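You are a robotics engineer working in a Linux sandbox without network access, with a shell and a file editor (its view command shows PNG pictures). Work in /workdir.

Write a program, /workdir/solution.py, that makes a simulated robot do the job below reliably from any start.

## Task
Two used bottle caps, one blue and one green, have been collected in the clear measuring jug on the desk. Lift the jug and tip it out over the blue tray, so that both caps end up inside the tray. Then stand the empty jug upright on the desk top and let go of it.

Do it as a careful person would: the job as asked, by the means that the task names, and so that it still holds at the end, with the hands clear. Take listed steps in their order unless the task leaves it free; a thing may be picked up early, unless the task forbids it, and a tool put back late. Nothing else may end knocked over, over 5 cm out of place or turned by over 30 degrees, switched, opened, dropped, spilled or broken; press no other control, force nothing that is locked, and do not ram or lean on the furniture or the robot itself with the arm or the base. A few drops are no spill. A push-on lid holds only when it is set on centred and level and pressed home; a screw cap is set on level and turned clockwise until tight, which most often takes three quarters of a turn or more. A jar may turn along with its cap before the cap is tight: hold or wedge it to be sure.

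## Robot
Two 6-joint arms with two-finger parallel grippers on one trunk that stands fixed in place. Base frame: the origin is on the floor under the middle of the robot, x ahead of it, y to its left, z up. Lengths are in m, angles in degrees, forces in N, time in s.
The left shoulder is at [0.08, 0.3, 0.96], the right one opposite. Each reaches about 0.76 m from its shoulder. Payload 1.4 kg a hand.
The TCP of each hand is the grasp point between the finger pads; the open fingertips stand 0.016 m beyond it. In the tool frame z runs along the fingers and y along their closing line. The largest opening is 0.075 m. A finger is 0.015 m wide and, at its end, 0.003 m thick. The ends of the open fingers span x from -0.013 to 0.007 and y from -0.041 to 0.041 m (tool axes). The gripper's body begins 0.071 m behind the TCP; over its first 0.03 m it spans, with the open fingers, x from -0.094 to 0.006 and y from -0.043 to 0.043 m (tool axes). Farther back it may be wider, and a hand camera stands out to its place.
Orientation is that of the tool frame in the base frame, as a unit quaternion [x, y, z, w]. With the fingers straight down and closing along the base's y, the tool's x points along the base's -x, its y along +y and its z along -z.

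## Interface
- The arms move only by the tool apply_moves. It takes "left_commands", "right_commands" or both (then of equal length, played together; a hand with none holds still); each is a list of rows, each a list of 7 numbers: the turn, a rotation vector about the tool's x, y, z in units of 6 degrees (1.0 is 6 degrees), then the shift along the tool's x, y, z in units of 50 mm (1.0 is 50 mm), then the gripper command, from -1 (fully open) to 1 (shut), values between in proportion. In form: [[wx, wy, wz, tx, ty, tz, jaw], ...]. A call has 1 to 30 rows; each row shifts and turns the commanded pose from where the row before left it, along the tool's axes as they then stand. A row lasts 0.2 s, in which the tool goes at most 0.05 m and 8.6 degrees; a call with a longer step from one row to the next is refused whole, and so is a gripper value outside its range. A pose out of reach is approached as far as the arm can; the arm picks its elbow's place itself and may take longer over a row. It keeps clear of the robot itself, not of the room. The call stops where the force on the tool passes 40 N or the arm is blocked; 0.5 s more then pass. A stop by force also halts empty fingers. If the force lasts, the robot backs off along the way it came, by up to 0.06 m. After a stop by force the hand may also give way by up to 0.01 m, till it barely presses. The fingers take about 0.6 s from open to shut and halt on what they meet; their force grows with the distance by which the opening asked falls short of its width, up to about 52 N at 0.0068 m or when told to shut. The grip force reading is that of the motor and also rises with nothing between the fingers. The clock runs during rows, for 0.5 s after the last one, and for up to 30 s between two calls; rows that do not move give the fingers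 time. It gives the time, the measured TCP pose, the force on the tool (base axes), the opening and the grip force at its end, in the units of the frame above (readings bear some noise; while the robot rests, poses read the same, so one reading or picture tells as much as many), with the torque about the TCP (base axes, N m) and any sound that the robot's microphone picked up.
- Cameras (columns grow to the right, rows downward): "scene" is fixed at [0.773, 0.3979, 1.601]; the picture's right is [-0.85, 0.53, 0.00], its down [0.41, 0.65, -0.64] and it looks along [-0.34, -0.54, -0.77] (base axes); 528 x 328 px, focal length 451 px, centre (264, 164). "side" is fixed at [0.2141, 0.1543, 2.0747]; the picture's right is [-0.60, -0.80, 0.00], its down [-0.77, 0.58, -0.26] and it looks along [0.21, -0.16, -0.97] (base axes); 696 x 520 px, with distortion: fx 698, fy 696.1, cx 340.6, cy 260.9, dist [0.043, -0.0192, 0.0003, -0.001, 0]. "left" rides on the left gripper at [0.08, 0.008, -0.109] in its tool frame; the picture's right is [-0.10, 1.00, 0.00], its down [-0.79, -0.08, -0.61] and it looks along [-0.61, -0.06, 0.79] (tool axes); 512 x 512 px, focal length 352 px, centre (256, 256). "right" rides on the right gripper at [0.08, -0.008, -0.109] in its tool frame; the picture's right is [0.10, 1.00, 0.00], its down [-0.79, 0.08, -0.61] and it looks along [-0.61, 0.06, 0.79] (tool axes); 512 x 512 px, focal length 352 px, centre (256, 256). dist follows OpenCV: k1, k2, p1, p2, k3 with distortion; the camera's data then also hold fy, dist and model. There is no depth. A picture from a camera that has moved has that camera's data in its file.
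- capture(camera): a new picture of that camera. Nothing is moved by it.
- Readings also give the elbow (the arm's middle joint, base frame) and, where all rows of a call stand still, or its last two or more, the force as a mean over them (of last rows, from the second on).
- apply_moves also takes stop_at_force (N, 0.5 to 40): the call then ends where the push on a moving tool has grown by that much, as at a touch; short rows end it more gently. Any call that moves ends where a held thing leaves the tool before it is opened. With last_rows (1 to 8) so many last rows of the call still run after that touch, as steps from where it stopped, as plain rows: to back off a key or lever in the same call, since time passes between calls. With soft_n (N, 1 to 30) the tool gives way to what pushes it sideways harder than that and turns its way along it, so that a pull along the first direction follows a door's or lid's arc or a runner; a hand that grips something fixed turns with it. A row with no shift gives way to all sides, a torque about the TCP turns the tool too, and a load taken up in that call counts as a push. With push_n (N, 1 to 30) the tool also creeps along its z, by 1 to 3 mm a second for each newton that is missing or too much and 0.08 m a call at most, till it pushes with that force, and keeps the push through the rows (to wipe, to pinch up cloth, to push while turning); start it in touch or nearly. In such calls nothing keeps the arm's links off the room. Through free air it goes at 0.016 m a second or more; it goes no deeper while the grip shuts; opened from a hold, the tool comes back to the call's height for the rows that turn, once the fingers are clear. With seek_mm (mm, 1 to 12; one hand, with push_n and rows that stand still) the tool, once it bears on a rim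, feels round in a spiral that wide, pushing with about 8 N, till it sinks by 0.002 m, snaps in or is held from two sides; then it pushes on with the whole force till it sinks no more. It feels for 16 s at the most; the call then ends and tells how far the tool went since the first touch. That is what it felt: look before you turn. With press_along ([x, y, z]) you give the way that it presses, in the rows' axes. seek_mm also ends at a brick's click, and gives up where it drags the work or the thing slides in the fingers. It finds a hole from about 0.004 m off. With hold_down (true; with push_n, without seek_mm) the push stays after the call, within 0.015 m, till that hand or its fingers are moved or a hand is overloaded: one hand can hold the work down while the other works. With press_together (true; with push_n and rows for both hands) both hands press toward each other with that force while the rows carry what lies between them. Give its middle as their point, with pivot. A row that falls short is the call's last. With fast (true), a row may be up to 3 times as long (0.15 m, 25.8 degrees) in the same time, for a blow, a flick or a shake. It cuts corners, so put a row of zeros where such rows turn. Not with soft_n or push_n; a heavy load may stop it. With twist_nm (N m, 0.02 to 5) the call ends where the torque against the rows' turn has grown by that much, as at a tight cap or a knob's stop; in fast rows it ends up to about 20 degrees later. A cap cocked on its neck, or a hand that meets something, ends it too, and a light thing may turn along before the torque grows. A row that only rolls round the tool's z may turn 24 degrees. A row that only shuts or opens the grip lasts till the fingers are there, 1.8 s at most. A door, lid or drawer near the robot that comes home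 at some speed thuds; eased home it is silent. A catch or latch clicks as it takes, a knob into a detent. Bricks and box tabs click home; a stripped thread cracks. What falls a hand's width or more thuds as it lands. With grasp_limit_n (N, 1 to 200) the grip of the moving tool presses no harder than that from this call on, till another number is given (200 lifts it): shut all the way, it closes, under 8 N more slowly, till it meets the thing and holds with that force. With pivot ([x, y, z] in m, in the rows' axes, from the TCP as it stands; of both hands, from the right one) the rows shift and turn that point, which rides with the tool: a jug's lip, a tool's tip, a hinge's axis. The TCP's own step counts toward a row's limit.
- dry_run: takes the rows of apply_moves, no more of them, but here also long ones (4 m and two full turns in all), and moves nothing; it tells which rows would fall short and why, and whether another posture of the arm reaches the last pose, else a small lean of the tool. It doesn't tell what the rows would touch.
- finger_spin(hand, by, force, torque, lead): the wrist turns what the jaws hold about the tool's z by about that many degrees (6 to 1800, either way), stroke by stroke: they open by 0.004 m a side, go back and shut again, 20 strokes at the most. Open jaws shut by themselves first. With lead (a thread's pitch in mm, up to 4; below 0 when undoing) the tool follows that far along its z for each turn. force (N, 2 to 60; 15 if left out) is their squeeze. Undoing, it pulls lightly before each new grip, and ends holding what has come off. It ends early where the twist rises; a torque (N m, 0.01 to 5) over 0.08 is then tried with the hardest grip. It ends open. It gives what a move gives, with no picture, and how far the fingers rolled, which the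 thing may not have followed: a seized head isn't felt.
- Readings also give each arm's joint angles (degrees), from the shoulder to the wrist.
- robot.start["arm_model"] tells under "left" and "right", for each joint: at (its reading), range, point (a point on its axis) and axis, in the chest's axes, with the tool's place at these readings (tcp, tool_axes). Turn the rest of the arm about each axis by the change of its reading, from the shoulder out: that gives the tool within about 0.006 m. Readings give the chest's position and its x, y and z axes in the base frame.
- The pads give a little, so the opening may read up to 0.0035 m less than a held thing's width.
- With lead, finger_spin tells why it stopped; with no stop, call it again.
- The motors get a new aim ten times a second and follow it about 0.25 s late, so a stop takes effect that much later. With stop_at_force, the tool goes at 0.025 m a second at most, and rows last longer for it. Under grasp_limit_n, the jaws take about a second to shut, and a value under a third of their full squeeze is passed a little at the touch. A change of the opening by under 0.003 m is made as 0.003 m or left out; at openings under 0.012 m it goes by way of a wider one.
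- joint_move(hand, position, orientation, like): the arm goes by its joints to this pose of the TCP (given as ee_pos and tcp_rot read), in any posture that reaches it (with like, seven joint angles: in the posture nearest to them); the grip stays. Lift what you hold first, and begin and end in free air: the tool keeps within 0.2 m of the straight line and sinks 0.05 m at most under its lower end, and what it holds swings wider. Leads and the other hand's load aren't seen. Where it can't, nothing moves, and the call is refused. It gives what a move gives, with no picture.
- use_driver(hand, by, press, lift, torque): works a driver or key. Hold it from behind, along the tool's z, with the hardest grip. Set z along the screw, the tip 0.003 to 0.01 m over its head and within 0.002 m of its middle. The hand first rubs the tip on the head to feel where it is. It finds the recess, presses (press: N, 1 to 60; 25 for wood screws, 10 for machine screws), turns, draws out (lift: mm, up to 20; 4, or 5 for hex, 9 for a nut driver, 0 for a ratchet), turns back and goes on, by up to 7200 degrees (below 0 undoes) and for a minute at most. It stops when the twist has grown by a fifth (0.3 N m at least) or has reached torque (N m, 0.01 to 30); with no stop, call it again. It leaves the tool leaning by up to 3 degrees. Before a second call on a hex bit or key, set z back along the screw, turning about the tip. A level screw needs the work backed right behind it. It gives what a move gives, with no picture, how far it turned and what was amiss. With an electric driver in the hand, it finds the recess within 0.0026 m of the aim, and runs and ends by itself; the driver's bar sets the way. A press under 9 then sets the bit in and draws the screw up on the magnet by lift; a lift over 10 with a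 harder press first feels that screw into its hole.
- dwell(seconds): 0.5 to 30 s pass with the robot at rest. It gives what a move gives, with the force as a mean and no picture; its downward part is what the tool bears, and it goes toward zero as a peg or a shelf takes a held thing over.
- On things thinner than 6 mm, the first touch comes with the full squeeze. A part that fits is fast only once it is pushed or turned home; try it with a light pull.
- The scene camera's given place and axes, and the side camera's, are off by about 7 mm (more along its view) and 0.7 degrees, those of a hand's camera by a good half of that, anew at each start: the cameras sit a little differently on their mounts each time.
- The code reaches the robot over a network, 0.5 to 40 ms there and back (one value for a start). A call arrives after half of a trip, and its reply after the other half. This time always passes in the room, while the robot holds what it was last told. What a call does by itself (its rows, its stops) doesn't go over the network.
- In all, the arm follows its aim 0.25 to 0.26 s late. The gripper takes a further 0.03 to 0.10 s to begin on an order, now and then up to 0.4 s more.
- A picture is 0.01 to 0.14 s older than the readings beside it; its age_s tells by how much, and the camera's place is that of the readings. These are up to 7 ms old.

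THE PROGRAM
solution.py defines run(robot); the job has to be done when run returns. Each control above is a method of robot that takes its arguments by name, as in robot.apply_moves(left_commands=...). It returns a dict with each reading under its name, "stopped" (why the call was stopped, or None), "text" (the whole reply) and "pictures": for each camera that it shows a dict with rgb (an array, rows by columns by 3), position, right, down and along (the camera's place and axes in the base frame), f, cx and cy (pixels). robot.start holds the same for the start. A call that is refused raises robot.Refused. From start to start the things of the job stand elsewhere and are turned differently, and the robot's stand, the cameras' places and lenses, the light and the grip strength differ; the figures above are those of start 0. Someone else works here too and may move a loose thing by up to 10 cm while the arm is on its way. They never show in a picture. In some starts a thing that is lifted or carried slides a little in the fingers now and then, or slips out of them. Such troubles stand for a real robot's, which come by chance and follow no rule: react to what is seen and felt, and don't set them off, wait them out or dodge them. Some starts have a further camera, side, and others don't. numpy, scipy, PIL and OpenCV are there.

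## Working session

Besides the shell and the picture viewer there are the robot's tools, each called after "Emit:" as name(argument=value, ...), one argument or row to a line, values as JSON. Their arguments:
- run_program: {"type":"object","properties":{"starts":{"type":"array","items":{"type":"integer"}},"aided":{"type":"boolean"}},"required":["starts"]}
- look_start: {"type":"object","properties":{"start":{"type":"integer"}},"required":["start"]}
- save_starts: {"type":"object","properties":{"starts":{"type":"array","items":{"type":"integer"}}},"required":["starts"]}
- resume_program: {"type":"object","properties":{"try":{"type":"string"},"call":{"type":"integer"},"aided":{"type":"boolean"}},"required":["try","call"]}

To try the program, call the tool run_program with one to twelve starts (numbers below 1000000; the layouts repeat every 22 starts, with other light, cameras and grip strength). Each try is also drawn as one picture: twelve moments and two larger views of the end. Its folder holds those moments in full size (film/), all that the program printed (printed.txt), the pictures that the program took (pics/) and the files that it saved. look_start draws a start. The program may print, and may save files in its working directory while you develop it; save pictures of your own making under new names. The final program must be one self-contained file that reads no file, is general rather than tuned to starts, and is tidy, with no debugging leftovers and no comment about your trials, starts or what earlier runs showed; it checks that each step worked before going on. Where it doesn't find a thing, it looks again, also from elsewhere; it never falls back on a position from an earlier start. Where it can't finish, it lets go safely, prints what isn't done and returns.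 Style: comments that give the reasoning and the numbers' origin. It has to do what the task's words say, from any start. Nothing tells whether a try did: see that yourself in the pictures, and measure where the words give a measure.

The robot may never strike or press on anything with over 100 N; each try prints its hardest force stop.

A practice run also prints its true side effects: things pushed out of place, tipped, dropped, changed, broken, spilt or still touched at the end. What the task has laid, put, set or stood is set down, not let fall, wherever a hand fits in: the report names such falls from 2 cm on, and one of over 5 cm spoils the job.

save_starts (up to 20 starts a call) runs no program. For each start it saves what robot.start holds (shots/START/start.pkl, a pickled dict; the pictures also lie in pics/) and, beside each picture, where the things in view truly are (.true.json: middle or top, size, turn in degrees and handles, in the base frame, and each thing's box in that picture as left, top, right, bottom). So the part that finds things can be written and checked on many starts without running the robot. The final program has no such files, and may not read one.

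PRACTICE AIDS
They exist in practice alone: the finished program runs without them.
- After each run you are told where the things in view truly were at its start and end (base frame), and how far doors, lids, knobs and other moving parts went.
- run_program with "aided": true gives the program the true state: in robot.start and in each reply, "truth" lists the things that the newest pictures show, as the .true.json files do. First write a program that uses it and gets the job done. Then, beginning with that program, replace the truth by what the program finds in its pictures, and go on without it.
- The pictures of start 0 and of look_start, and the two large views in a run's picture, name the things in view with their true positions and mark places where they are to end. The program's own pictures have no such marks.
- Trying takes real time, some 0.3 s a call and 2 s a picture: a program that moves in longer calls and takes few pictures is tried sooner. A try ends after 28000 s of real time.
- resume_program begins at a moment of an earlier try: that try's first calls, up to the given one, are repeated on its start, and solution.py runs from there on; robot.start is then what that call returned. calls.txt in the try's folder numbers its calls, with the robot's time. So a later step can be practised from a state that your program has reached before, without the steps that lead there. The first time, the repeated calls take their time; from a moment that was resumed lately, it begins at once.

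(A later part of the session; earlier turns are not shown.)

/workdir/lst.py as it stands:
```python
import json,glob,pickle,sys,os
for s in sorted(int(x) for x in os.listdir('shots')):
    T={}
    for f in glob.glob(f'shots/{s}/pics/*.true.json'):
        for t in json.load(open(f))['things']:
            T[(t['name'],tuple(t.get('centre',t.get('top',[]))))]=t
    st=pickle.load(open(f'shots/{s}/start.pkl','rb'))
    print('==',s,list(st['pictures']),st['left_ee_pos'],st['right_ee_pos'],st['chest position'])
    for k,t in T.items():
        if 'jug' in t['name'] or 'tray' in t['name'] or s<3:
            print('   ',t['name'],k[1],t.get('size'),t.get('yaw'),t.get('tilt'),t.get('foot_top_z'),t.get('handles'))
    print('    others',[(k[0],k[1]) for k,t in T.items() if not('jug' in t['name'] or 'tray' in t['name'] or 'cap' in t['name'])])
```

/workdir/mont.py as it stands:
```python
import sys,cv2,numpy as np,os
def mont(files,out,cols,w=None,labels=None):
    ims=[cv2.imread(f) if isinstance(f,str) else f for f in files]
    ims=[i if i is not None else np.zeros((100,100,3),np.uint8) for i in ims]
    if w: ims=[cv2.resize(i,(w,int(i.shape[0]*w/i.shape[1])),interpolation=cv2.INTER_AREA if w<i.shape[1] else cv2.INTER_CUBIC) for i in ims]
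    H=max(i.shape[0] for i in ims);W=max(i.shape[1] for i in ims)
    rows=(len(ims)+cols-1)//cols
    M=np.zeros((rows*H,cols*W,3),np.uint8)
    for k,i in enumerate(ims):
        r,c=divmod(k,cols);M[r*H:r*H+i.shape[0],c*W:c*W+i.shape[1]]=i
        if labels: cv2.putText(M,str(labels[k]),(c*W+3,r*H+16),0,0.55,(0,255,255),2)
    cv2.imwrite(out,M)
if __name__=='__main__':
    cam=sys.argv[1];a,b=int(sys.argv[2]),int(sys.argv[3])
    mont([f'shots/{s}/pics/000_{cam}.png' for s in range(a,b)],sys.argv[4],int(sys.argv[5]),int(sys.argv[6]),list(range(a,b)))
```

View /workdir/v/a.png

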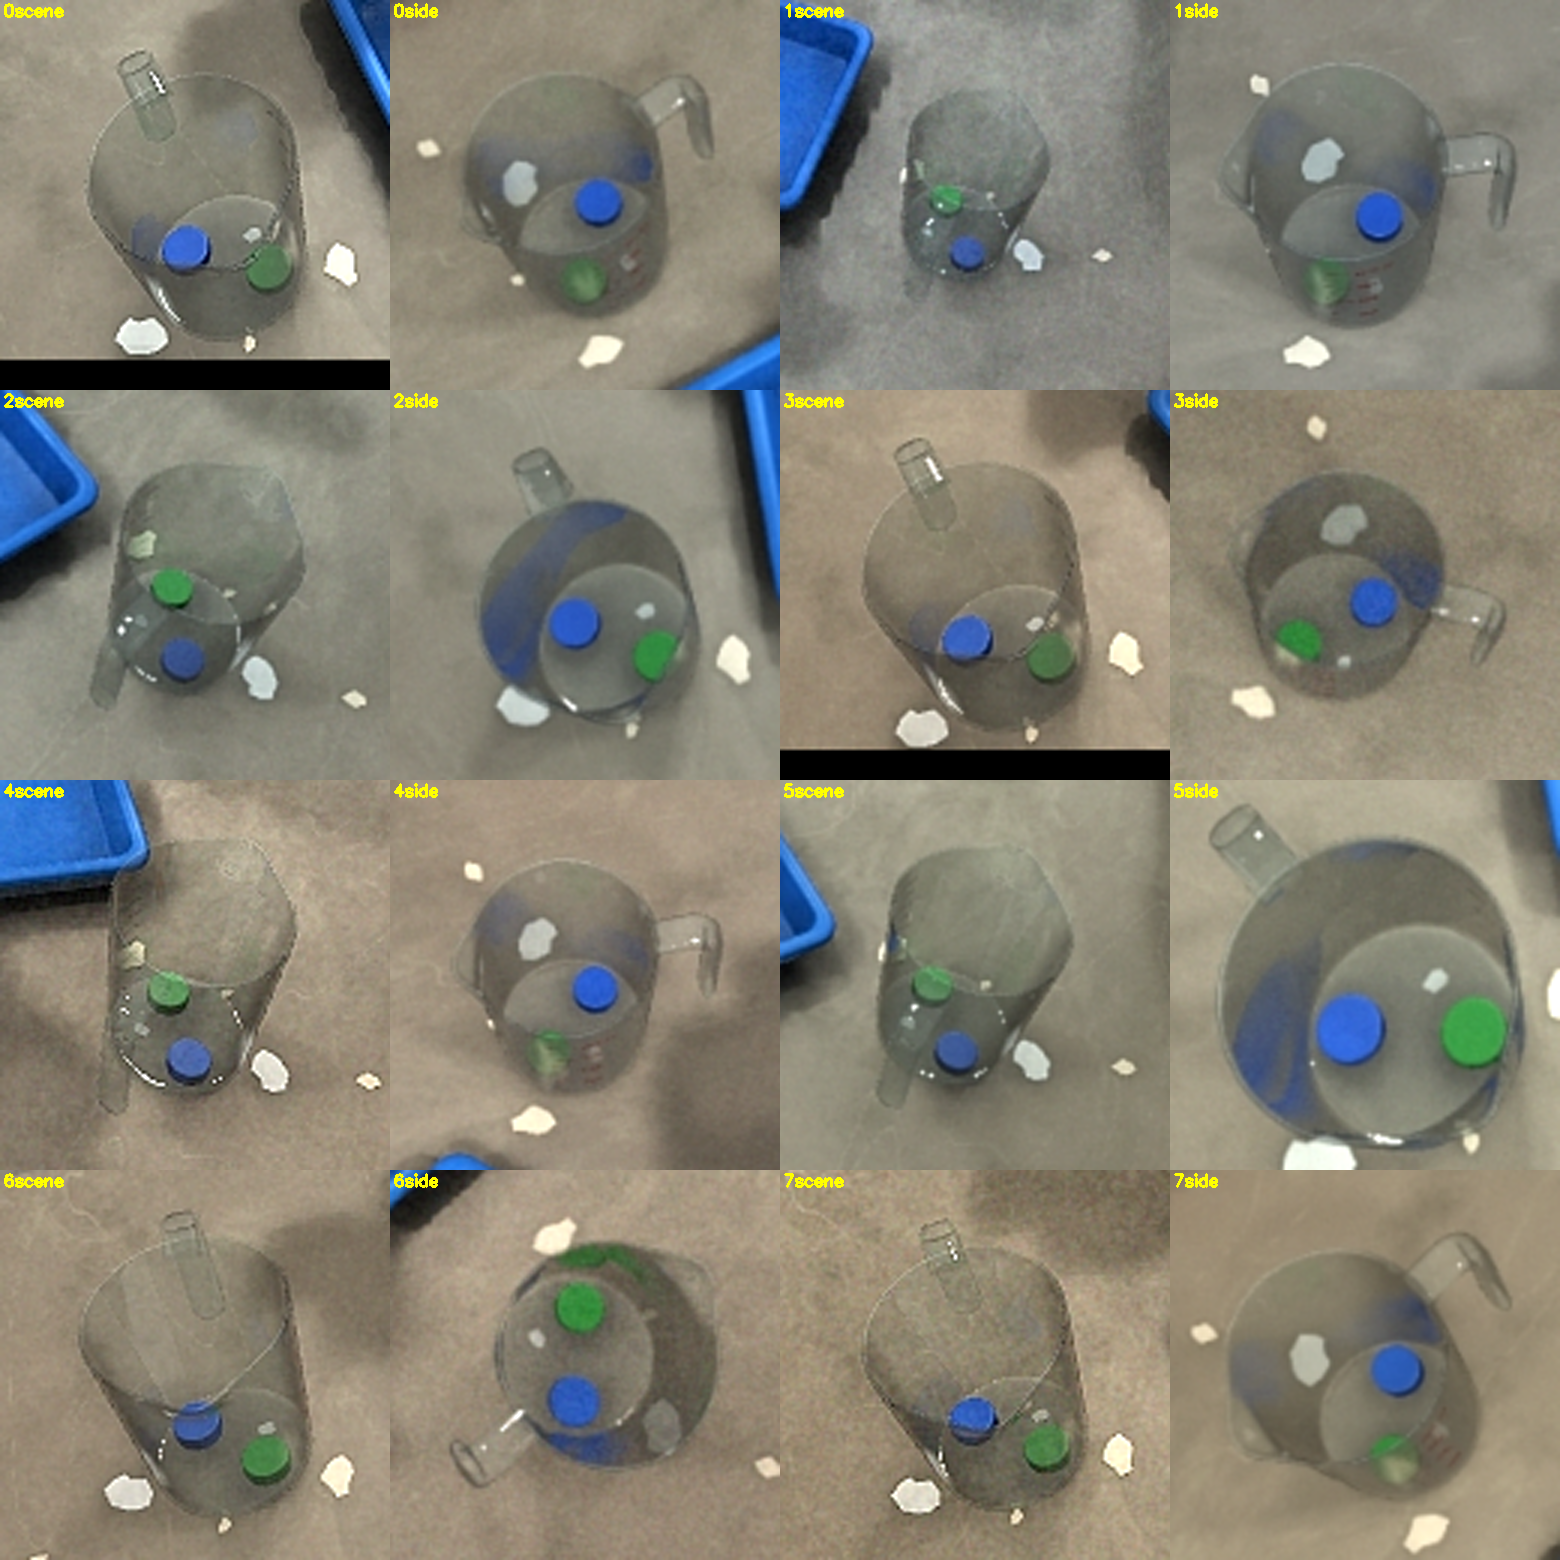

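```bash
cd /workdir
cat > kin.py <<'E'
import numpy as np
from scipy.spatial.transform import Rotation as Rot
def rv(v): return Rot.from_rotvec(v).as_matrix()
def Rz(d): return rv([0,0,np.radians(d)])
def Ry(d): return rv([0,np.radians(d),0])
def Rx(d): return rv([np.radians(d),0,0])
def tool(az,pitch,roll=0):
    # tool z at azimuth az, pitch below horizontal; tool x down at roll 0
    return Rz(az)@Ry(90+pitch)@Rz(roll)
class Arm:
    def __init__(s,start,side):
        m=start['arm_model'][side];c=np.array(start['chest position']);A=np.array(start['chest axes']).T
        k=[0,1,3,4,5,6]
        s.at=np.array(m['at'])[k];s.rng=np.array(m['range'])[k]
        s.pt=np.array(m['point'])[k]@A.T+c;s.ax=np.array(m['axis'])[k]@A.T
        s.ax/=np.linalg.norm(s.ax,axis=1)[:,None]
        s.p0=A@np.array(m['tcp'])+c;s.R0=Rot.from_matrix(A@np.array(m['tool_axes']).T).as_matrix()
    def fk(s,q,jac=False):
        R=np.eye(3);t=np.zeros(3);P=[];X=[]
        for i in range(6):
            P.append(R@s.pt[i]+t);X.append(R@s.ax[i])
            r=rv(s.ax[i]*np.radians(q[i]-s.at[i]))
            t=t+R@(s.pt[i]-r@s.pt[i]);R=R@r
        p=R@s.p0+t;Rt=R@s.R0
        if not jac: return p,Rt
        P=np.array(P);X=np.array(X)
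        return p,Rt,np.vstack([np.cross(X,p-P).T,X.T*0.2]),P
    def ik(s,p,R,q,n=60):
        q=np.array(q,float)
        for _ in range(n):
            pp,RR,J,_P=s.fk(q,True)
            e=np.r_[p-pp,0.2*Rot.from_matrix(R@RR.T).as_rotvec()]
            if np.linalg.norm(e)<1e-4: break
            d=np.degrees(J.T@np.linalg.solve(J@J.T+1e-4*np.eye(6),e))
            q=np.clip(q+d*min(1,20/np.abs(d).max()),s.rng[:,0],s.rng[:,1])
        return q,np.linalg.norm(e)
E
python3 - <<'E'
import pickle,numpy as np
from kin import *
np.set_printoptions(precision=1,suppress=True)
st=pickle.load(open('shots/0/start.pkl','rb'));a=Arm(st,'right')
print(tool(0,90))
for x,y in [(.671,-.095),(.721,-.045),(.771,-.095)]:
  for az in (0,15,45,60):
    for pit in (10,20,30,40):
        q,e=a.ik(np.array([x,y,.85]),tool(az,pit),a.at)
        print(x,y,az,pit,q,round(e*1000,1))
E
```

```text
[[-1.  0.  0.]
 [ 0.  1.  0.]
 [-0.  0. -1.]]
0.671 -0.095 0 10 [ 24.3  56.4  89.7 -45.2 113.9   4.5] 0.0
0.671 -0.095 0 20 [ 23.6  54.1  83.3 -25.7 112.1   8.5] 0.0
0.671 -0.095 0 30 [ 22.8  55.   72.3  -5.3 109.6  11.9] 0.1
0.671 -0.095 0 40 [ 21.8  60.4  54.9  16.8 106.6  14.5] 0.0
0.671 -0.095 15 10 [ 19.7  54.9  93.3 -48.2  94.6   0.8] 0.1
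0.671 -0.095 15 20 [ 19.6  52.5  87.  -29.4  94.3   1.6] 0.1
0.671 -0.095 15 30 [19.4 53.3 76.2 -9.5 93.8  2.2] 0.1
0.671 -0.095 15 40 [19.2 58.2 59.5 12.3 93.2  2.7] 0.0
0.671 -0.095 45 10 [ 10.7  58.1  85.7 -41.7  56.3  -6.7] 0.0
0.671 -0.095 45 20 [ 11.6  55.8  79.1 -21.4  58.9 -12.7] 0.0
0.671 -0.095 45 30 [ 12.8  57.1  67.7  -0.5  62.5 -17.5] 0.1
0.671 -0.095 45 40 [ 14.   63.1  49.2  22.1  66.8 -21.1] 0.0
0.671 -0.095 60 10 [  7.5  62.9  73.8 -30.6  38.6 -12.8] 0.0
0.671 -0.095 60 20 [  8.7  61.4  66.   -7.2  42.8 -23.1] 0.0
0.671 -0.095 60 30 [ 10.3  64.1  52.1  15.5  48.6 -30.5] 0.1
0.671 -0.095 60 40 [ 12.   77.3  19.5  44.6  55.3 -35.5] 0.1
0.721 -0.045 0 10 [ 26.8  70.   60.6 -29.4 116.4   5. ] 0.0
0.721 -0.045 0 20 [ 26.1  70.5  49.9  -8.4 114.5   9.5] 0.1
0.721 -0.045 0 30 [ 25.3  84.3  13.8  24.4 111.7  13.3] 0.3
0.721 -0.045 0 40 [ 24.3  74.2  30.1  25.1 108.   15.5] 25.7
0.721 -0.045 15 10 [ 22.8  67.1  67.  -34.1  97.7   1.4] 0.0
0.721 -0.045 15 20 [ 22.6  67.   57.5 -14.4  97.2   2.6] 0.0
0.721 -0.045 15 30 [22.4 73.2 36.8 10.1 96.4  3.7] 0.0
0.721 -0.045 15 40 [22.1 87.8  2.  39.  95.4  4.5] 20.4
0.721 -0.045 45 10 [ 14.7  71.   58.4 -27.9  60.2  -5.8] 0.0
0.721 -0.045 45 20 [ 15.5  71.7  47.3  -6.3  62.4 -11. ] 0.1
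0.721 -0.045 45 30 [ 16.4  84.4  13.8  24.6  65.6 -15.1] 2.7
0.721 -0.045 45 40 [ 17.5  87.7   2.   41.3  69.6 -17.9] 30.0
0.721 -0.045 60 10 [ 11.6  80.   38.7 -13.8  42.6 -11. ] 0.1
0.721 -0.045 60 20 [ 12.7  87.7  13.7  16.1  46.7 -19.9] 3.3
0.721 -0.045 60 30 [ 14.1  80.2  22.   25.5  52.  -26.4] 25.2
0.721 -0.045 60 40 [ 15.6  87.7   2.   45.8  58.3 -30.5] 46.2
0.771 -0.095 0 10 [ 20.3  78.5  43.  -20.8 110.    3.7] 0.0
0.771 -0.095 0 20 [ 19.8  88.4  13.8   8.9 108.5   7. ] 0.6
0.771 -0.095 0 30 [ 19.2  81.1  22.   16.9 106.2   9.6] 25.2
0.771 -0.095 0 40 [ 18.5  88.6   2.   37.4 103.7  11.5] 50.2
0.771 -0.095 15 10 [ 16.4  75.6  49.2 -24.8  91.4   0.2] 0.1
0.771 -0.095 15 20 [16.4 79.5 32.2 -1.7 91.3  0.5] 0.1
0.771 -0.095 15 30 [16.3 81.1 22.  15.9 91.1  0.6] 19.7
0.771 -0.095 15 40 [16.3 88.6  2.  36.3 90.9  0.8] 45.7
0.771 -0.095 45 10 [ 9.  92.5 13.8 -3.9 54.6 -7.2] 0.2
0.771 -0.095 45 20 [  9.9  84.3  22.    6.9  57.6 -13.2] 17.2
0.771 -0.095 45 30 [ 10.9  90.9   2.   29.4  61.6 -17.8] 36.4
0.771 -0.095 45 40 [ 12.   88.5   2.   39.9  66.1 -21.2] 60.0
0.771 -0.095 60 10 [  6.5  96.7   4.4   4.   38.7 -12.5] 28.8
0.771 -0.095 60 20 [  7.6  83.6  22.8  11.3  43.1 -22.2] 41.3
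0.771 -0.095 60 30 [  8.9  90.7   2.   34.7  49.  -29. ] 57.9
0.771 -0.095 60 40 [ 10.4  88.4   2.   44.9  55.5 -33.9] 77.7
```

```bash
cd /workdir; cat > base.py <<'E'
class Hand:
    def __init__(s,robot,side):
        s.r=robot;s.side=side;s.arm=Arm(robot.start,side);s.last=robot.start;s.jaw=-1.0
        s.cp,s.cR=s.pose()
    def pose(s): return np.array(s.last[s.side+'_ee_pos']),Rot.from_quat(s.last[s.side+'_tcp_rot']).as_matrix()
    def q(s): return np.array(s.last[s.side+'_joint angles'])[[0,1,3,4,5,6]]
    def rows(s,p0,R0,p,R,jaw,step=0.04,turn=8):
        w=Rot.from_matrix(R0.T@R).as_rotvec();n=int(max(1,np.ceil(np.linalg.norm(p-p0)/step),np.ceil(np.degrees(np.linalg.norm(w))/turn)))
        out=[];Rc=R0
        for i in range(n):
            out.append(list(np.degrees(w/n)/6)+list(Rc.T@(p-p0)/n/0.05)+[jaw]);Rc=Rc@rv(w/n)
        return out
    def go(s,p,R,jaw=None,step=0.04,turn=8,meas=False,**kw):
        if jaw is not None: s.jaw=jaw
        p=np.array(p,float)
        if meas: s.cp,s.cR=s.pose()
        rows=s.rows(s.cp,s.cR,p,R,s.jaw,step,turn)
        for i in range(0,len(rows),30):
            s.last=s.r.apply_moves(**{s.side+'_commands':rows[i:i+30]},**kw)
        s.cp,s.cR=p,R
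        s.rep()
        return s.last
    def rep(s):
        pp,RR=s.pose()
        print(s.side,'t',s.last['t'],'cmd',np.round(s.cp,3),'err mm',np.round((pp-s.cp)*1000,1),'deg',np.round(np.degrees(Rot.from_matrix(RR@s.cR.T).as_rotvec()),1),'q',s.q(),'w',s.last[s.side+'_grip_width'],'F',s.last[s.side+'_wrist_force'],s.last['stopped'],list(s.last.get('pictures',{})))
E
cat > t1.py <<'E'
def run(robot):
    import os,time
    print(os.getcwd(),os.listdir('.'),os.path.exists('/workdir/kin.py'))
    h=Hand(robot,'right');l=Hand(robot,'left')
    r=h.go([.42,-.28,1.0],tool(10,70)); print(r['text']); print(r.keys())
    for k in range(2):
        r=h.go([.42,-.28,1.0],tool(10,70))
    print(robot.dry_run(right_commands=[[0,0,0,0,0,10,-1]]))
    h.go([.55,-.17,1.0],tool(20,70));robot.capture(camera='right')
    h.go([.58,-.12,.97],tool(10,50));r=robot.capture(camera='right');print(r['text'],r.keys())
    h.go([.58,-.12,.93],tool(5,25));robot.capture(camera='right')
    h.go([.60,-.10,.93],tool(5,5,90));robot.capture(camera='right')
    h.go([.64,-.08,.895],tool(0,0,90));robot.capture(camera='right')
    l.go([.55,.25,1.0],tool(-40,60))
    l.go([.6,.15,.98],tool(-70,50));robot.capture(camera='left')
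    robot.capture(camera='scene');robot.capture(camera='side')
E
cat kin.py base.py t1.py > solution.py
```

```text
(no output)
```

Emit:
run_program(
  starts=[1],
  aided=true,
)

```text
start 1: the program ran to its end; ended at 14 s after 19 calls; force stops 0; side effects: none; picture: runs/003_start1/film.png
truly, at the start (base frame, m): measuring jug middle [0.721, -0.014, 0.833], turned -90.0 degrees; plastic tray middle [0.445, 0.015, 0.782], turned -173.0 degrees; used bottle cap middle [0.74, -0.02, 0.77], turned -90.0 degrees; used bottle cap middle [0.7, 0.02, 0.771], turned -90.0 degrees; grey desk top [0.78, 0.45, 0.76], turned -90.0 degrees; plaster flake middle [0.659, 0.038, 0.761], turned -90.0 degrees; desk bin pedal middle [0.749, 0.52, 0.789], turned to -0.0 degrees (shut 0.0, open 10.0)
truly, at the end (base frame, m): measuring jug middle [0.721, -0.014, 0.833], turned -90.0 degrees; plastic tray middle [0.445, 0.015, 0.782], turned -173.0 degrees; used bottle cap middle [0.74, -0.02, 0.77], turned -90.0 degrees; used bottle cap middle [0.7, 0.02, 0.771], turned -90.0 degrees; grey desk top [0.78, 0.45, 0.76], turned -90.0 degrees; plaster flake middle [0.698, -0.012, 0.76], turned -13.0 degrees; plaster flake middle [0.659, 0.038, 0.761], turned -90.0 degrees; plaster flake middle [0.732, 0.053, 0.761], turned 64.0 degrees; plaster flake middle [0.787, 0.013, 0.761], turned 141.0 degrees; plaster flake middle [0.845, 0.047, 0.761], turned -142.0 degrees; cleaner bottle middle [0.99, -0.02, 0.884], turned -90.0 degrees; hand soap bottle pump middle [1.0, -0.125, 0.918], slid to -0.0 (shut 0.0, open 0.013); lid middle [0.99, -0.02, 0.999], turned -90.0 degrees; hand soap bottle middle [1.0, -0.135, 0.828], turned -90.0 degrees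; spray head middle [0.953, 0.287, 0.857], turned 110.0 degrees; used paper cup middle [0.89, 0.35, 0.795], turned -90.0 degrees
truly, parts that move: desk bin pedal turns from 0 (shut) to 10 (open) degrees: -0 at the start, -0 to -0 on the way, -0 at the end; hand soap bottle pump slides from 0 (shut) to 13 (open) mm: -0 at the start, -0 to -0 on the way, -0 at the end; desk bin lid turns from 0 (shut) to 98 (open) degrees: -0 at the start, -0 to -0 on the way, -0 at the end
.2, -0.9, -1.5] None []
right t 2.7 cmd [ 0.42 -0.28  1.  ] err mm [-0.3 -1.9 -5.3] deg [-0.4  0.7 -0.7] q [ 2.8 11.1 88.8 60.9 88.1 -6.2] w 0.0749 F [-0.9, -0.6, -2.7] None []
{'stopped': None, 'text': 'every row is in reach', 'every row is in reach': '', 'truth': [{'name': 'measuring jug', 'centre': [0.721, -0.014, 0.833], 'size': [0.173, 0.12, 0.145], 'yaw': -90.0, 'tilt': 1, 'foot_top_z': [0.76, 0.906], 'handles': [[0.721, -0.095, 0.84]]}, {'name': 'plastic tray', 'centre': [0.445, 0.015, 0.782], 'size': [0.27, 0.228, 0.045], 'yaw': -173.0, 'tilt': 0, 'foot_top_z': [0.76, 0.805]}, {'name': 'used bottle cap', 'centre': [0.74, -0.02, 0.77], 'size': [0.031, 0.03, 0.012], 'yaw': -90.0, 'tilt': 1, 'foot_top_z': [0.764, 0.777]}, {'name': 'used bottle cap', 'centre': [0.7, 0.02, 0.771], 'size': [0.031, 0.03, 0.012], 'yaw': -90.0, 'tilt': 1, 'foot_top_z': [0.764, 0.777]}, {'name': 'grey desk', 'top': [0.78, 0.45, 0.76], 'size': [1.32, 0.4], 'yaw': -90.0}, {'name': 'plaster flake', 'centre': [0.659, 0.038, 0.761], 'size': [0.03, 0.021, 0.002], 'yaw': -90.0, 'tilt': 0, 'foot_top_z': [0.76, 0.762]}, {'name': 'desk bin pedal', 'centre': [0.749, 0.52, 0.789], 'handles': [[0.675, 0.52, 0.798]], 'moves': 'turns', 'axis': [0.0, -1.0, 0.0], 'pivot': [0.805, 0.52, 0.79], 'now': -0.0, 'shut_open': [0.0, 10.0]}],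 'pictures': {}}
right t 4.2 cmd [ 0.55 -0.17  1.  ] err mm [-10.9  -9.8  -6.7] deg [-0.1  0.8 -0.8] q [13.9 56.1 17.2 87.5 88.  -5. ] w 0.0749 F [1.2, -0.2, 0.0] None []
right t 5.4 cmd [ 0.58 -0.12  0.97] err mm [-7.4 -9.  -2.1] deg [ 0.3 -0.5 -0.5] q [19.8 33.9 69.8 36.3 96.5  7.9] w 0.0749 F [7.6, 2.6, 1.3] None []
taken dict_keys(['stopped', 'text', 'taken', 'truth', 'pictures'])
right t 6.8 cmd [ 0.58 -0.12  0.93] err mm [-7.2 -9.  -4.8] deg [-0.   0.4 -0.5] q [ 22.9  25.1 109.6 -18.2 106.6   8.1] w 0.0749 F [3.2, -0.5, 0.6] None []
right t 9.8 cmd [ 0.6  -0.1   0.93] err mm [-7.5 -8.8  2.1] deg [-0.1 -0.4 -0.4] q [ 19.9  38.9 122.6 -66.7 105.2  91.1] w 0.0749 F [-0.7, -1.8, 2.8] None []
right t 10.7 cmd [ 0.64  -0.08   0.895] err mm [ -8.2 -10.5   2.6] deg [ 0.2 -0.2 -0.7] q [ 22.5  54.5 108.4 -73.2 113.1  90.3] w 0.0749 F [-4.4, -2.3, 4.1] None []
left t 12.7 cmd [0.55 0.25 1.  ] err mm [-0.3  1.5  2.4] deg [ 0.1 -0.3  0.7] q [  2.6  37.   52.   65.9  72.7 -32.9] w 0.0749 F [-10.9, 0.2, -5.1] None []
left t 14.1 cmd [0.6  0.15 0.98] err mm [-10.   25.9  16.2] deg [ 1.6 -0.6  8.1] q [  7.4  57.6  18.3  78.3  60.  -47.9] w 0.0749 F [-5.2, 1.9, -0.1] None []
```

```bash
cd /workdir; ls -R runs/003_start1; head -c 2500 runs/003_start1/printed.txt; cat runs/003_start1/calls.txt | cut -c1-150; python3 -c "
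from mont import mont;import glob
f=sorted(glob.glob('runs/003_start1/pics/*.png'));print(f)
mont(f[-8:],'v/a.png',3,560,[x.split('/')[-1] for x in f[-8:]])"
```

```text
runs/003_start1:
calls.txt
film
film.png
pics
printed.txt
solution.py

runs/003_start1/film:
00_0s.png
01_0s.png
02_5s.png
03_5s.png
04_5s.png
05_11s.png
06_11s.png
07_14s.png
08_14s.png
09_14s.png
10_14s.png
11_14s.png

runs/003_start1/pics:
000_left.json
000_left.png
000_right.json
000_right.png
000_scene.json
000_scene.png
000_side.json
000_side.png
006_right.json
006_right.png
009_right.json
009_right.png
011_right.json
011_right.png
013_right.json
013_right.png
016_right.json
016_right.png
019_left.json
019_left.png
020_scene.json
020_scene.png
021_side.json
021_side.png
/workdir/runs/003_start1 ['.link', 'solution.py', 'printed.txt', 'pics'] True
right t 1.2 cmd [ 0.42 -0.28  1.  ] err mm [-0.4 -1.9 -5.4] deg [-0.4  0.7 -0.7] q [ 2.8 11.1 88.8 60.9 88.1 -6.2] w 0.0749 F [-1.4, -0.2, -2.9] None []
t: 1.2
left_ee_pos: [0.3977, 0.3016, 0.8853]
left_tcp_rot: [0.002, 1.0, 0.003, 0.002]
left_wrist_force: [-0.2, 0.5, -0.3]
left_wrist_torque: [0.05, 0.0, 0.04]
left_grip_width: 0.0749
left_gripper_force: 0.1
left_joint angles: [-0.1, 26.7, 0.0, 93.2, 59.9, 90.3, -0.2]
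left_elbow: [0.198, 0.3, 1.196]
right_ee_pos: [0.4196, -0.2819, 0.9946]
right_tcp_rot: [-0.08, 0.983, 0.011, 0.167]
right_wrist_force: [-1.4, -0.2, -2.9]
right_wrist_torque: [-0.01, -0.09, -0.01]
right_grip_width: 0.0749
right_gripper_force: 0.1
right_joint angles: [2.8, 11.1, 0.0, 88.8, 60.9, 88.1, -6.2]
right_elbow: [0.1309, -0.297, 1.219]
right joints allow a turn about the tool's z of: [130.0, -110.0]
chest position: [0.0001, -0.0001, 0.9601]
chest axes: [[1.0, 0.0, 0.0], [0.0, 1.0, 0.0], [0.0, 0.0, 1.0]]
dict_keys(['stopped', 'text', 't', 'left_ee_pos', 'left_tcp_rot', 'left_wrist_force', 'left_wrist_torque', 'left_grip_width', 'left_gripper_force', 'left_joint angles', 'left_elbow', 'right_ee_pos', 'right_tcp_rot', 'right_wrist_force', 'right_wrist_torque', 'right_grip_width', 'right_gripper_force', 'right_joint angles', 'right_elbow', "right joints allow a turn about the tool's z of", 'chest position', 'chest axes', 'truth', 'pictures'])
right t 1.9 cmd [ 0.42 -0.28  1.  ] err mm [-0.3 -1.9 -5.4] deg [-0.4  0.7 -0.7] q [ 2.8 11.1 88.8 60.9 88.1 -6.2] w 0.0749 F [-1.2, -0.9, -1.5] None []
right t 2.7 cmd [ 0.42 -0.28  1.  ] err mm [-0.3 -1.9 -5.3] deg [-0.4  0.7 -0.7] q [ 2.8 11.1 88.8 60.9 88.1 -6.2] w 0.0749 F [-0.9, -0.6, -2.7] None []
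{'stopped': None, 'text': 'every row is in reach', 'every row is in reach': '', 'truth': [{'name': 'measuring jug', 'centre': [0.721, -0.014, 0.833], 'size': [0.173, 0.12, 0.145], 'yaw': -90.0, 'tilt': 1, 'foot_top_z': [0.76, 0.906], 'handles': [[0.721, -0.095, 0.84]]}, {'name': 'plastic tray', 'centre': [0.445, 0.015, 0.782], 'size': [0.27, 0.228, 0.045], 'yaw': -173.0, 'tilt': 0, 'foot_top_z': [0.76, 0.805]}, {'name': 'used bottle cap', 'centre': [0.74, -0.02, 0.77], 'size': [0.031, 0.03, 0.012], 'yaw': -90.0, 'tilt': 1, 'foot_top_z': [0.764, 0.777]}, {'name': 'used bottle cap', 'centre': [0.7, 0.02, 0.771], 'size': [0.031, 0.03, 0.012], 'yaw': -90.0, 'tilt': 1, 'foot_top_z': [0.764, 0.777]}, {'name': 'grey desk', 'top': [0.1 1.2 s apply_moves
2 1.9 s apply_moves
3 2.7 s apply_moves
4 2.7 s dry_run
5 4.2 s apply_moves
6 4.3 s capture
7 5.4 s apply_moves
8 5.4 s capture
9 6.8 s apply_moves
10 6.8 s capture
11 9.8 s apply_moves
12 9.8 s capture
13 10.7 s apply_moves
14 10.8 s capture
15 12.7 s apply_moves
16 14.1 s apply_moves
17 14.1 s capture
18 14.1 s capture
19 14.2 s capture
['runs/003_start1/pics/000_left.png', 'runs/003_start1/pics/000_right.png', 'runs/003_start1/pics/000_scene.png', 'runs/003_start1/pics/000_side.png', 'runs/003_start1/pics/006_right.png', 'runs/003_start1/pics/009_right.png', 'runs/003_start1/pics/011_right.png', 'runs/003_start1/pics/013_right.png', 'runs/003_start1/pics/016_right.png', 'runs/003_start1/pics/019_left.png', 'runs/003_start1/pics/020_scene.png', 'runs/003_start1/pics/021_side.png']
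```

View /workdir/v/a.png

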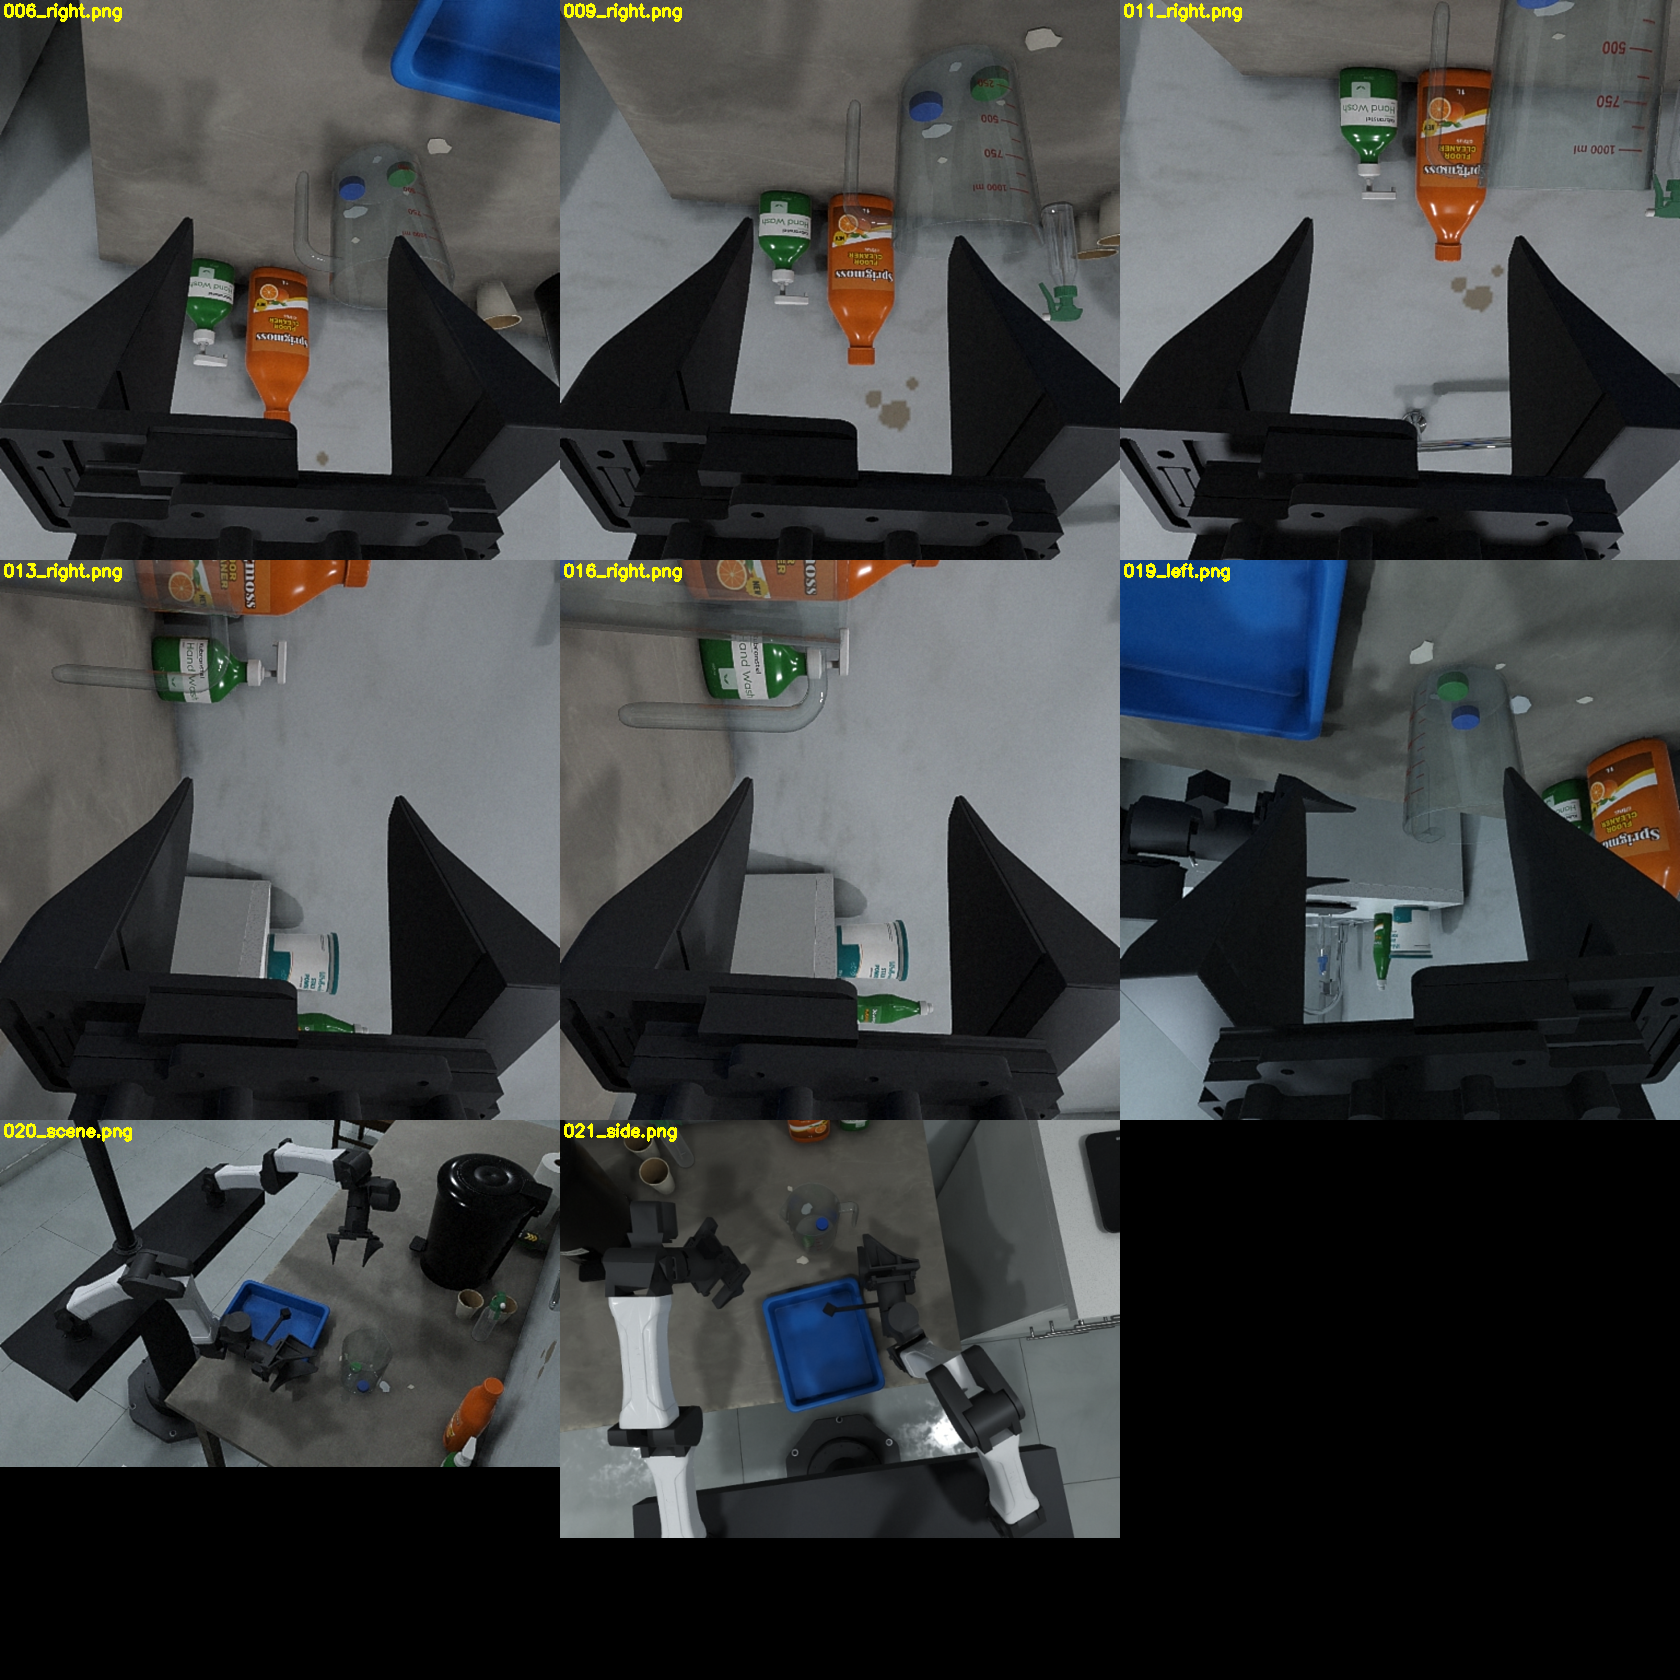

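```bash
cd /workdir
cat > base.py <<'E'
def truth(rep,name): return [t for t in rep['truth'] if name in t['name']]
def short(rep):
    return ' | '.join(f"{t['name'][-3:]} {t['centre']} y{t['yaw']} t{t['tilt']}" for t in rep['truth'] if any(k in t['name'] for k in('jug','tray','cap')))
class Hand:
    def __init__(s,robot,side):
        s.r=robot;s.side=side;s.arm=Arm(robot.start,side);s.last=robot.start;s.jaw=-1.0
    def pose(s): return np.array(s.last[s.side+'_ee_pos']),Rot.from_quat(s.last[s.side+'_tcp_rot']).as_matrix()
    def q(s): return np.array(s.last[s.side+'_joint angles'])[[0,1,3,4,5,6]]
    def rows(s,p0,R0,p,R,jaw,step=0.04,turn=8):
        w=Rot.from_matrix(R0.T@R).as_rotvec();n=int(max(1,np.ceil(np.linalg.norm(p-p0)/step),np.ceil(np.degrees(np.linalg.norm(w))/turn)))
        out=[];Rc=R0
        for i in range(n):
            out.append(list(np.degrees(w/n)/6)+list(Rc.T@(p-p0)/n/0.05)+[jaw]);Rc=Rc@rv(w/n)
        return out
    def go(s,p,R,jaw=None,step=0.04,turn=8,**kw):
        if jaw is not None: s.jaw=jaw
        p=np.array(p,float)
        rows=s.rows(*s.pose(),p,R,s.jaw,step,turn)
        for i in range(0,len(rows),30):
            s.last=s.r.apply_moves(**{s.side+'_commands':rows[i:i+30]},**kw)
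        s.cp,s.cR=p,R
        s.rep()
        return s.last
    def grip(s,jaw,n=3,**kw):
        s.jaw=jaw;s.last=s.r.apply_moves(**{s.side+'_commands':[[0]*6+[jaw]]*n},**kw);s.rep()
    def rep(s):
        pp,RR=s.pose()
        print(s.side[0],'t',s.last['t'],np.round(s.cp,3),'err',np.round((pp-s.cp)*1000,1),np.round(np.degrees(Rot.from_matrix(RR@s.cR.T).as_rotvec()),1),'q',s.q(),'w',s.last[s.side+'_grip_width'],s.last[s.side+'_gripper_force'],'F',s.last[s.side+'_wrist_force'],s.last['stopped'],s.last.get('sound',''))
        if 'truth' in s.last: print('      ',short(s.last))
E
cat > t2.py <<'E'
def run(robot):
    h=Hand(robot,'right')
    J=truth(robot.start,'jug')[0];T=truth(robot.start,'tray')[0]
    g=np.array(J['handles'][0]);g[2]=0.855
    R=tool(5,25);z=R[:,2]
    h.go([.45,-.25,.98],tool(10,55))
    h.go(g+[-.13,-.02,.05],tool(10,45));robot.capture(camera='right')
    h.go(g+[-.09,-.01,.02],tool(5,40));robot.capture(camera='right')
    h.go(g-.05*z,R,jaw=0);h.go(g-.05*z,R);robot.capture(camera='right')
    h.go(g,R,step=.01);h.go(g,R);robot.capture(camera='right');robot.capture(camera='side')
    h.grip(1);robot.capture(camera='right');robot.capture(camera='side');h.grip(1,1)
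    h.go(g+[0,0,.08],R,step=.02);robot.capture(camera='right');robot.capture(camera='scene');h.grip(1,1)
    c=np.array(T['centre'])
    p=np.array([c[0],c[1],1.02])
    h.go(p+[0,-.12,-.04],tool(20,25));
    for ph in (45,80,95,105,115,122):
        a=np.radians(ph);R=tool(30,25*(1-ph/122),-ph)
        lip=R@tool(5,25).T@np.array([0,.167,.05])
        h.go(np.r_[c[:2]-lip[:2],1.02],R,turn=4);robot.capture(camera='side');h.grip(1,1)
    robot.capture(camera='right');robot.capture(camera='scene')
E
cat kin.py base.py t2.py > solution.py
```

```text
(no output)
```

Emit:
run_program(
  starts=[1],
  aided=true,
)

```text
start 1: the program ran to its end; ended at 30 s after 41 calls; force stops 0; side effects: jug tipped; jug is still touched; picture: runs/004_start1/film.png
truly, at the start (base frame, m): measuring jug middle [0.721, -0.014, 0.833], turned -90.0 degrees; plastic tray middle [0.445, 0.015, 0.782], turned -173.0 degrees; used bottle cap middle [0.74, -0.02, 0.77], turned -90.0 degrees; used bottle cap middle [0.7, 0.02, 0.771], turned -90.0 degrees; grey desk top [0.78, 0.45, 0.76], turned -90.0 degrees; plaster flake middle [0.659, 0.038, 0.761], turned -90.0 degrees; desk bin pedal middle [0.749, 0.52, 0.789], turned to -0.0 degrees (shut 0.0, open 10.0)
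truly, at the end (base frame, m): measuring jug middle [0.474, 0.012, 0.954], turned 125.0 degrees; plastic tray middle [0.445, 0.015, 0.782], turned -173.0 degrees; used bottle cap middle [0.393, 0.083, 0.769], turned -112.0 degrees; used bottle cap middle [0.345, 0.063, 0.779], turned -43.0 degrees; grey desk top [0.78, 0.45, 0.76], turned -90.0 degrees; plaster flake middle [0.659, 0.038, 0.761], turned -90.0 degrees; plaster flake middle [0.698, -0.012, 0.761], turned -13.0 degrees; desk bin pedal middle [0.749, 0.52, 0.789], turned to -0.0 degrees (shut 0.0, open 10.0); plaster flake middle [0.787, 0.013, 0.761], turned 141.0 degrees
truly, parts that move: desk bin pedal turns from 0 (shut) to 10 (open) degrees: -0 at the start, -0 to -0 on the way, -0 at the end; hand soap bottle pump slides from 0 (shut) to 13 (open) mm: -0 at the start, -0 to -0 on the way, -0 at the end
0.005  1.02 ] err [2.2 0.6 0.9] [-0.2 -0.1  0.1] q [ 43.8  18.3 128.1 -50.8 103.7 -93.9] w 0.0094 52.0 F [3.0, 1.6, 1.2] None 
       jug [0.506, -0.017, 0.942] y86.0 t92 | ray [0.445, 0.015, 0.782] y-173.0 t0 | cap [0.564, -0.045, 0.902] y-163.0 t97 | cap [0.545, -0.069, 0.9] y161.0 t96
r t 24.5 [ 0.484 -0.005  1.02 ] err [2.2 0.6 0.8] [-0.3 -0.2  0.2] q [ 43.8  18.3 128.1 -50.8 103.7 -94. ] w 0.0094 52.1 F [1.5, -0.1, 0.9] None 
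       jug [0.506, -0.017, 0.942] y87.0 t92 | ray [0.445, 0.015, 0.782] y-173.0 t0 | cap [0.564, -0.045, 0.902] y-163.0 t97 | cap [0.545, -0.069, 0.901] y161.0 t96
r t 25.7 [0.464 0.018 1.02 ] err [ 0.9  0.3 -1.2] [ 0.3 -0.4 -0.3] q [  48.8   21.7  129.2  -57.7  109.  -103.9] w 0.0094 52.3 F [-0.8, -0.8, 1.0] None 
       jug [0.494, -0.005, 0.946] y122.0 t102 | ray [0.445, 0.015, 0.782] y-173.0 t0 | cap [0.506, -0.007, 0.886] y147.0 t154 | cap [0.43, 0.028, 0.855] y51.0 t135
r t 26.5 [0.464 0.018 1.02 ] err [ 0.9  0.4 -1.2] [ 0.3 -0.4 -0.2] q [  48.8   21.7  129.2  -57.7  109.  -103.8] w 0.0094 51.8 F [0.2, -0.2, 1.4] None 
       jug [0.494, -0.005, 0.946] y122.0 t102 | ray [0.445, 0.015, 0.782] y-173.0 t0 | cap [0.395, 0.088, 0.771] y-161.0 t170 | cap [0.339, 0.07, 0.779] y-25.0 t97
r t 27.6 [0.444 0.042 1.02 ] err [ 0.3 -0.5 -0.3] [-0.1  0.3  0.1] q [  53.    24.2  129.2  -61.6  112.8 -114.2] w 0.0094 52.1 F [0.2, 0.9, 0.0] None 
       jug [0.481, 0.008, 0.954] y125.0 t112 | ray [0.445, 0.015, 0.782] y-173.0 t0 | cap [0.393, 0.083, 0.769] y-112.0 t180 | cap [0.345, 0.063, 0.779] y-43.0 t97
r t 28.4 [0.444 0.042 1.02 ] err [ 0.2 -0.4 -0.4] [-0.1  0.3  0.2] q [  53.    24.2  129.2  -61.6  112.8 -114.2] w 0.0094 52.1 F [-0.1, -0.7, -0.6] None 
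       jug [0.481, 0.008, 0.954] y125.0 t112 | ray [0.445, 0.015, 0.782] y-173.0 t0 | cap [0.393, 0.083, 0.769] y-112.0 t180 | cap [0.345, 0.063, 0.779] y-43.0 t97
r t 29.3 [0.43  0.058 1.02 ] err [ 6.1 -9.7 -2.1] [ 3.6  3.9 -0.1] q [  54.6   24.9  129.2  -62.4  114.7 -116.2] w 0.0094 51.7 F [-1.8, -3.3, -0.2] None 
       jug [0.474, 0.012, 0.954] y125.0 t114 | ray [0.445, 0.015, 0.782] y-173.0 t0 | cap [0.393, 0.083, 0.769] y-112.0 t180 | cap [0.345, 0.063, 0.779] y-43.0 t97
r t 30.1 [0.43  0.058 1.02 ] err [ 6.1 -9.7 -2. ] [ 3.6  3.9 -0.1] q [  54.6   25.   129.2  -62.4  114.7 -116.2] w 0.0094 52.2 F [-0.8, -3.6, 0.5] None 
       jug [0.474, 0.012, 0.954] y125.0 t114 | ray [0.445, 0.015, 0.782] y-173.0 t0 | cap [0.393, 0.083, 0.769] y-112.0 t180 | cap [0.345, 0.063, 0.779] y-43.0 t97
```

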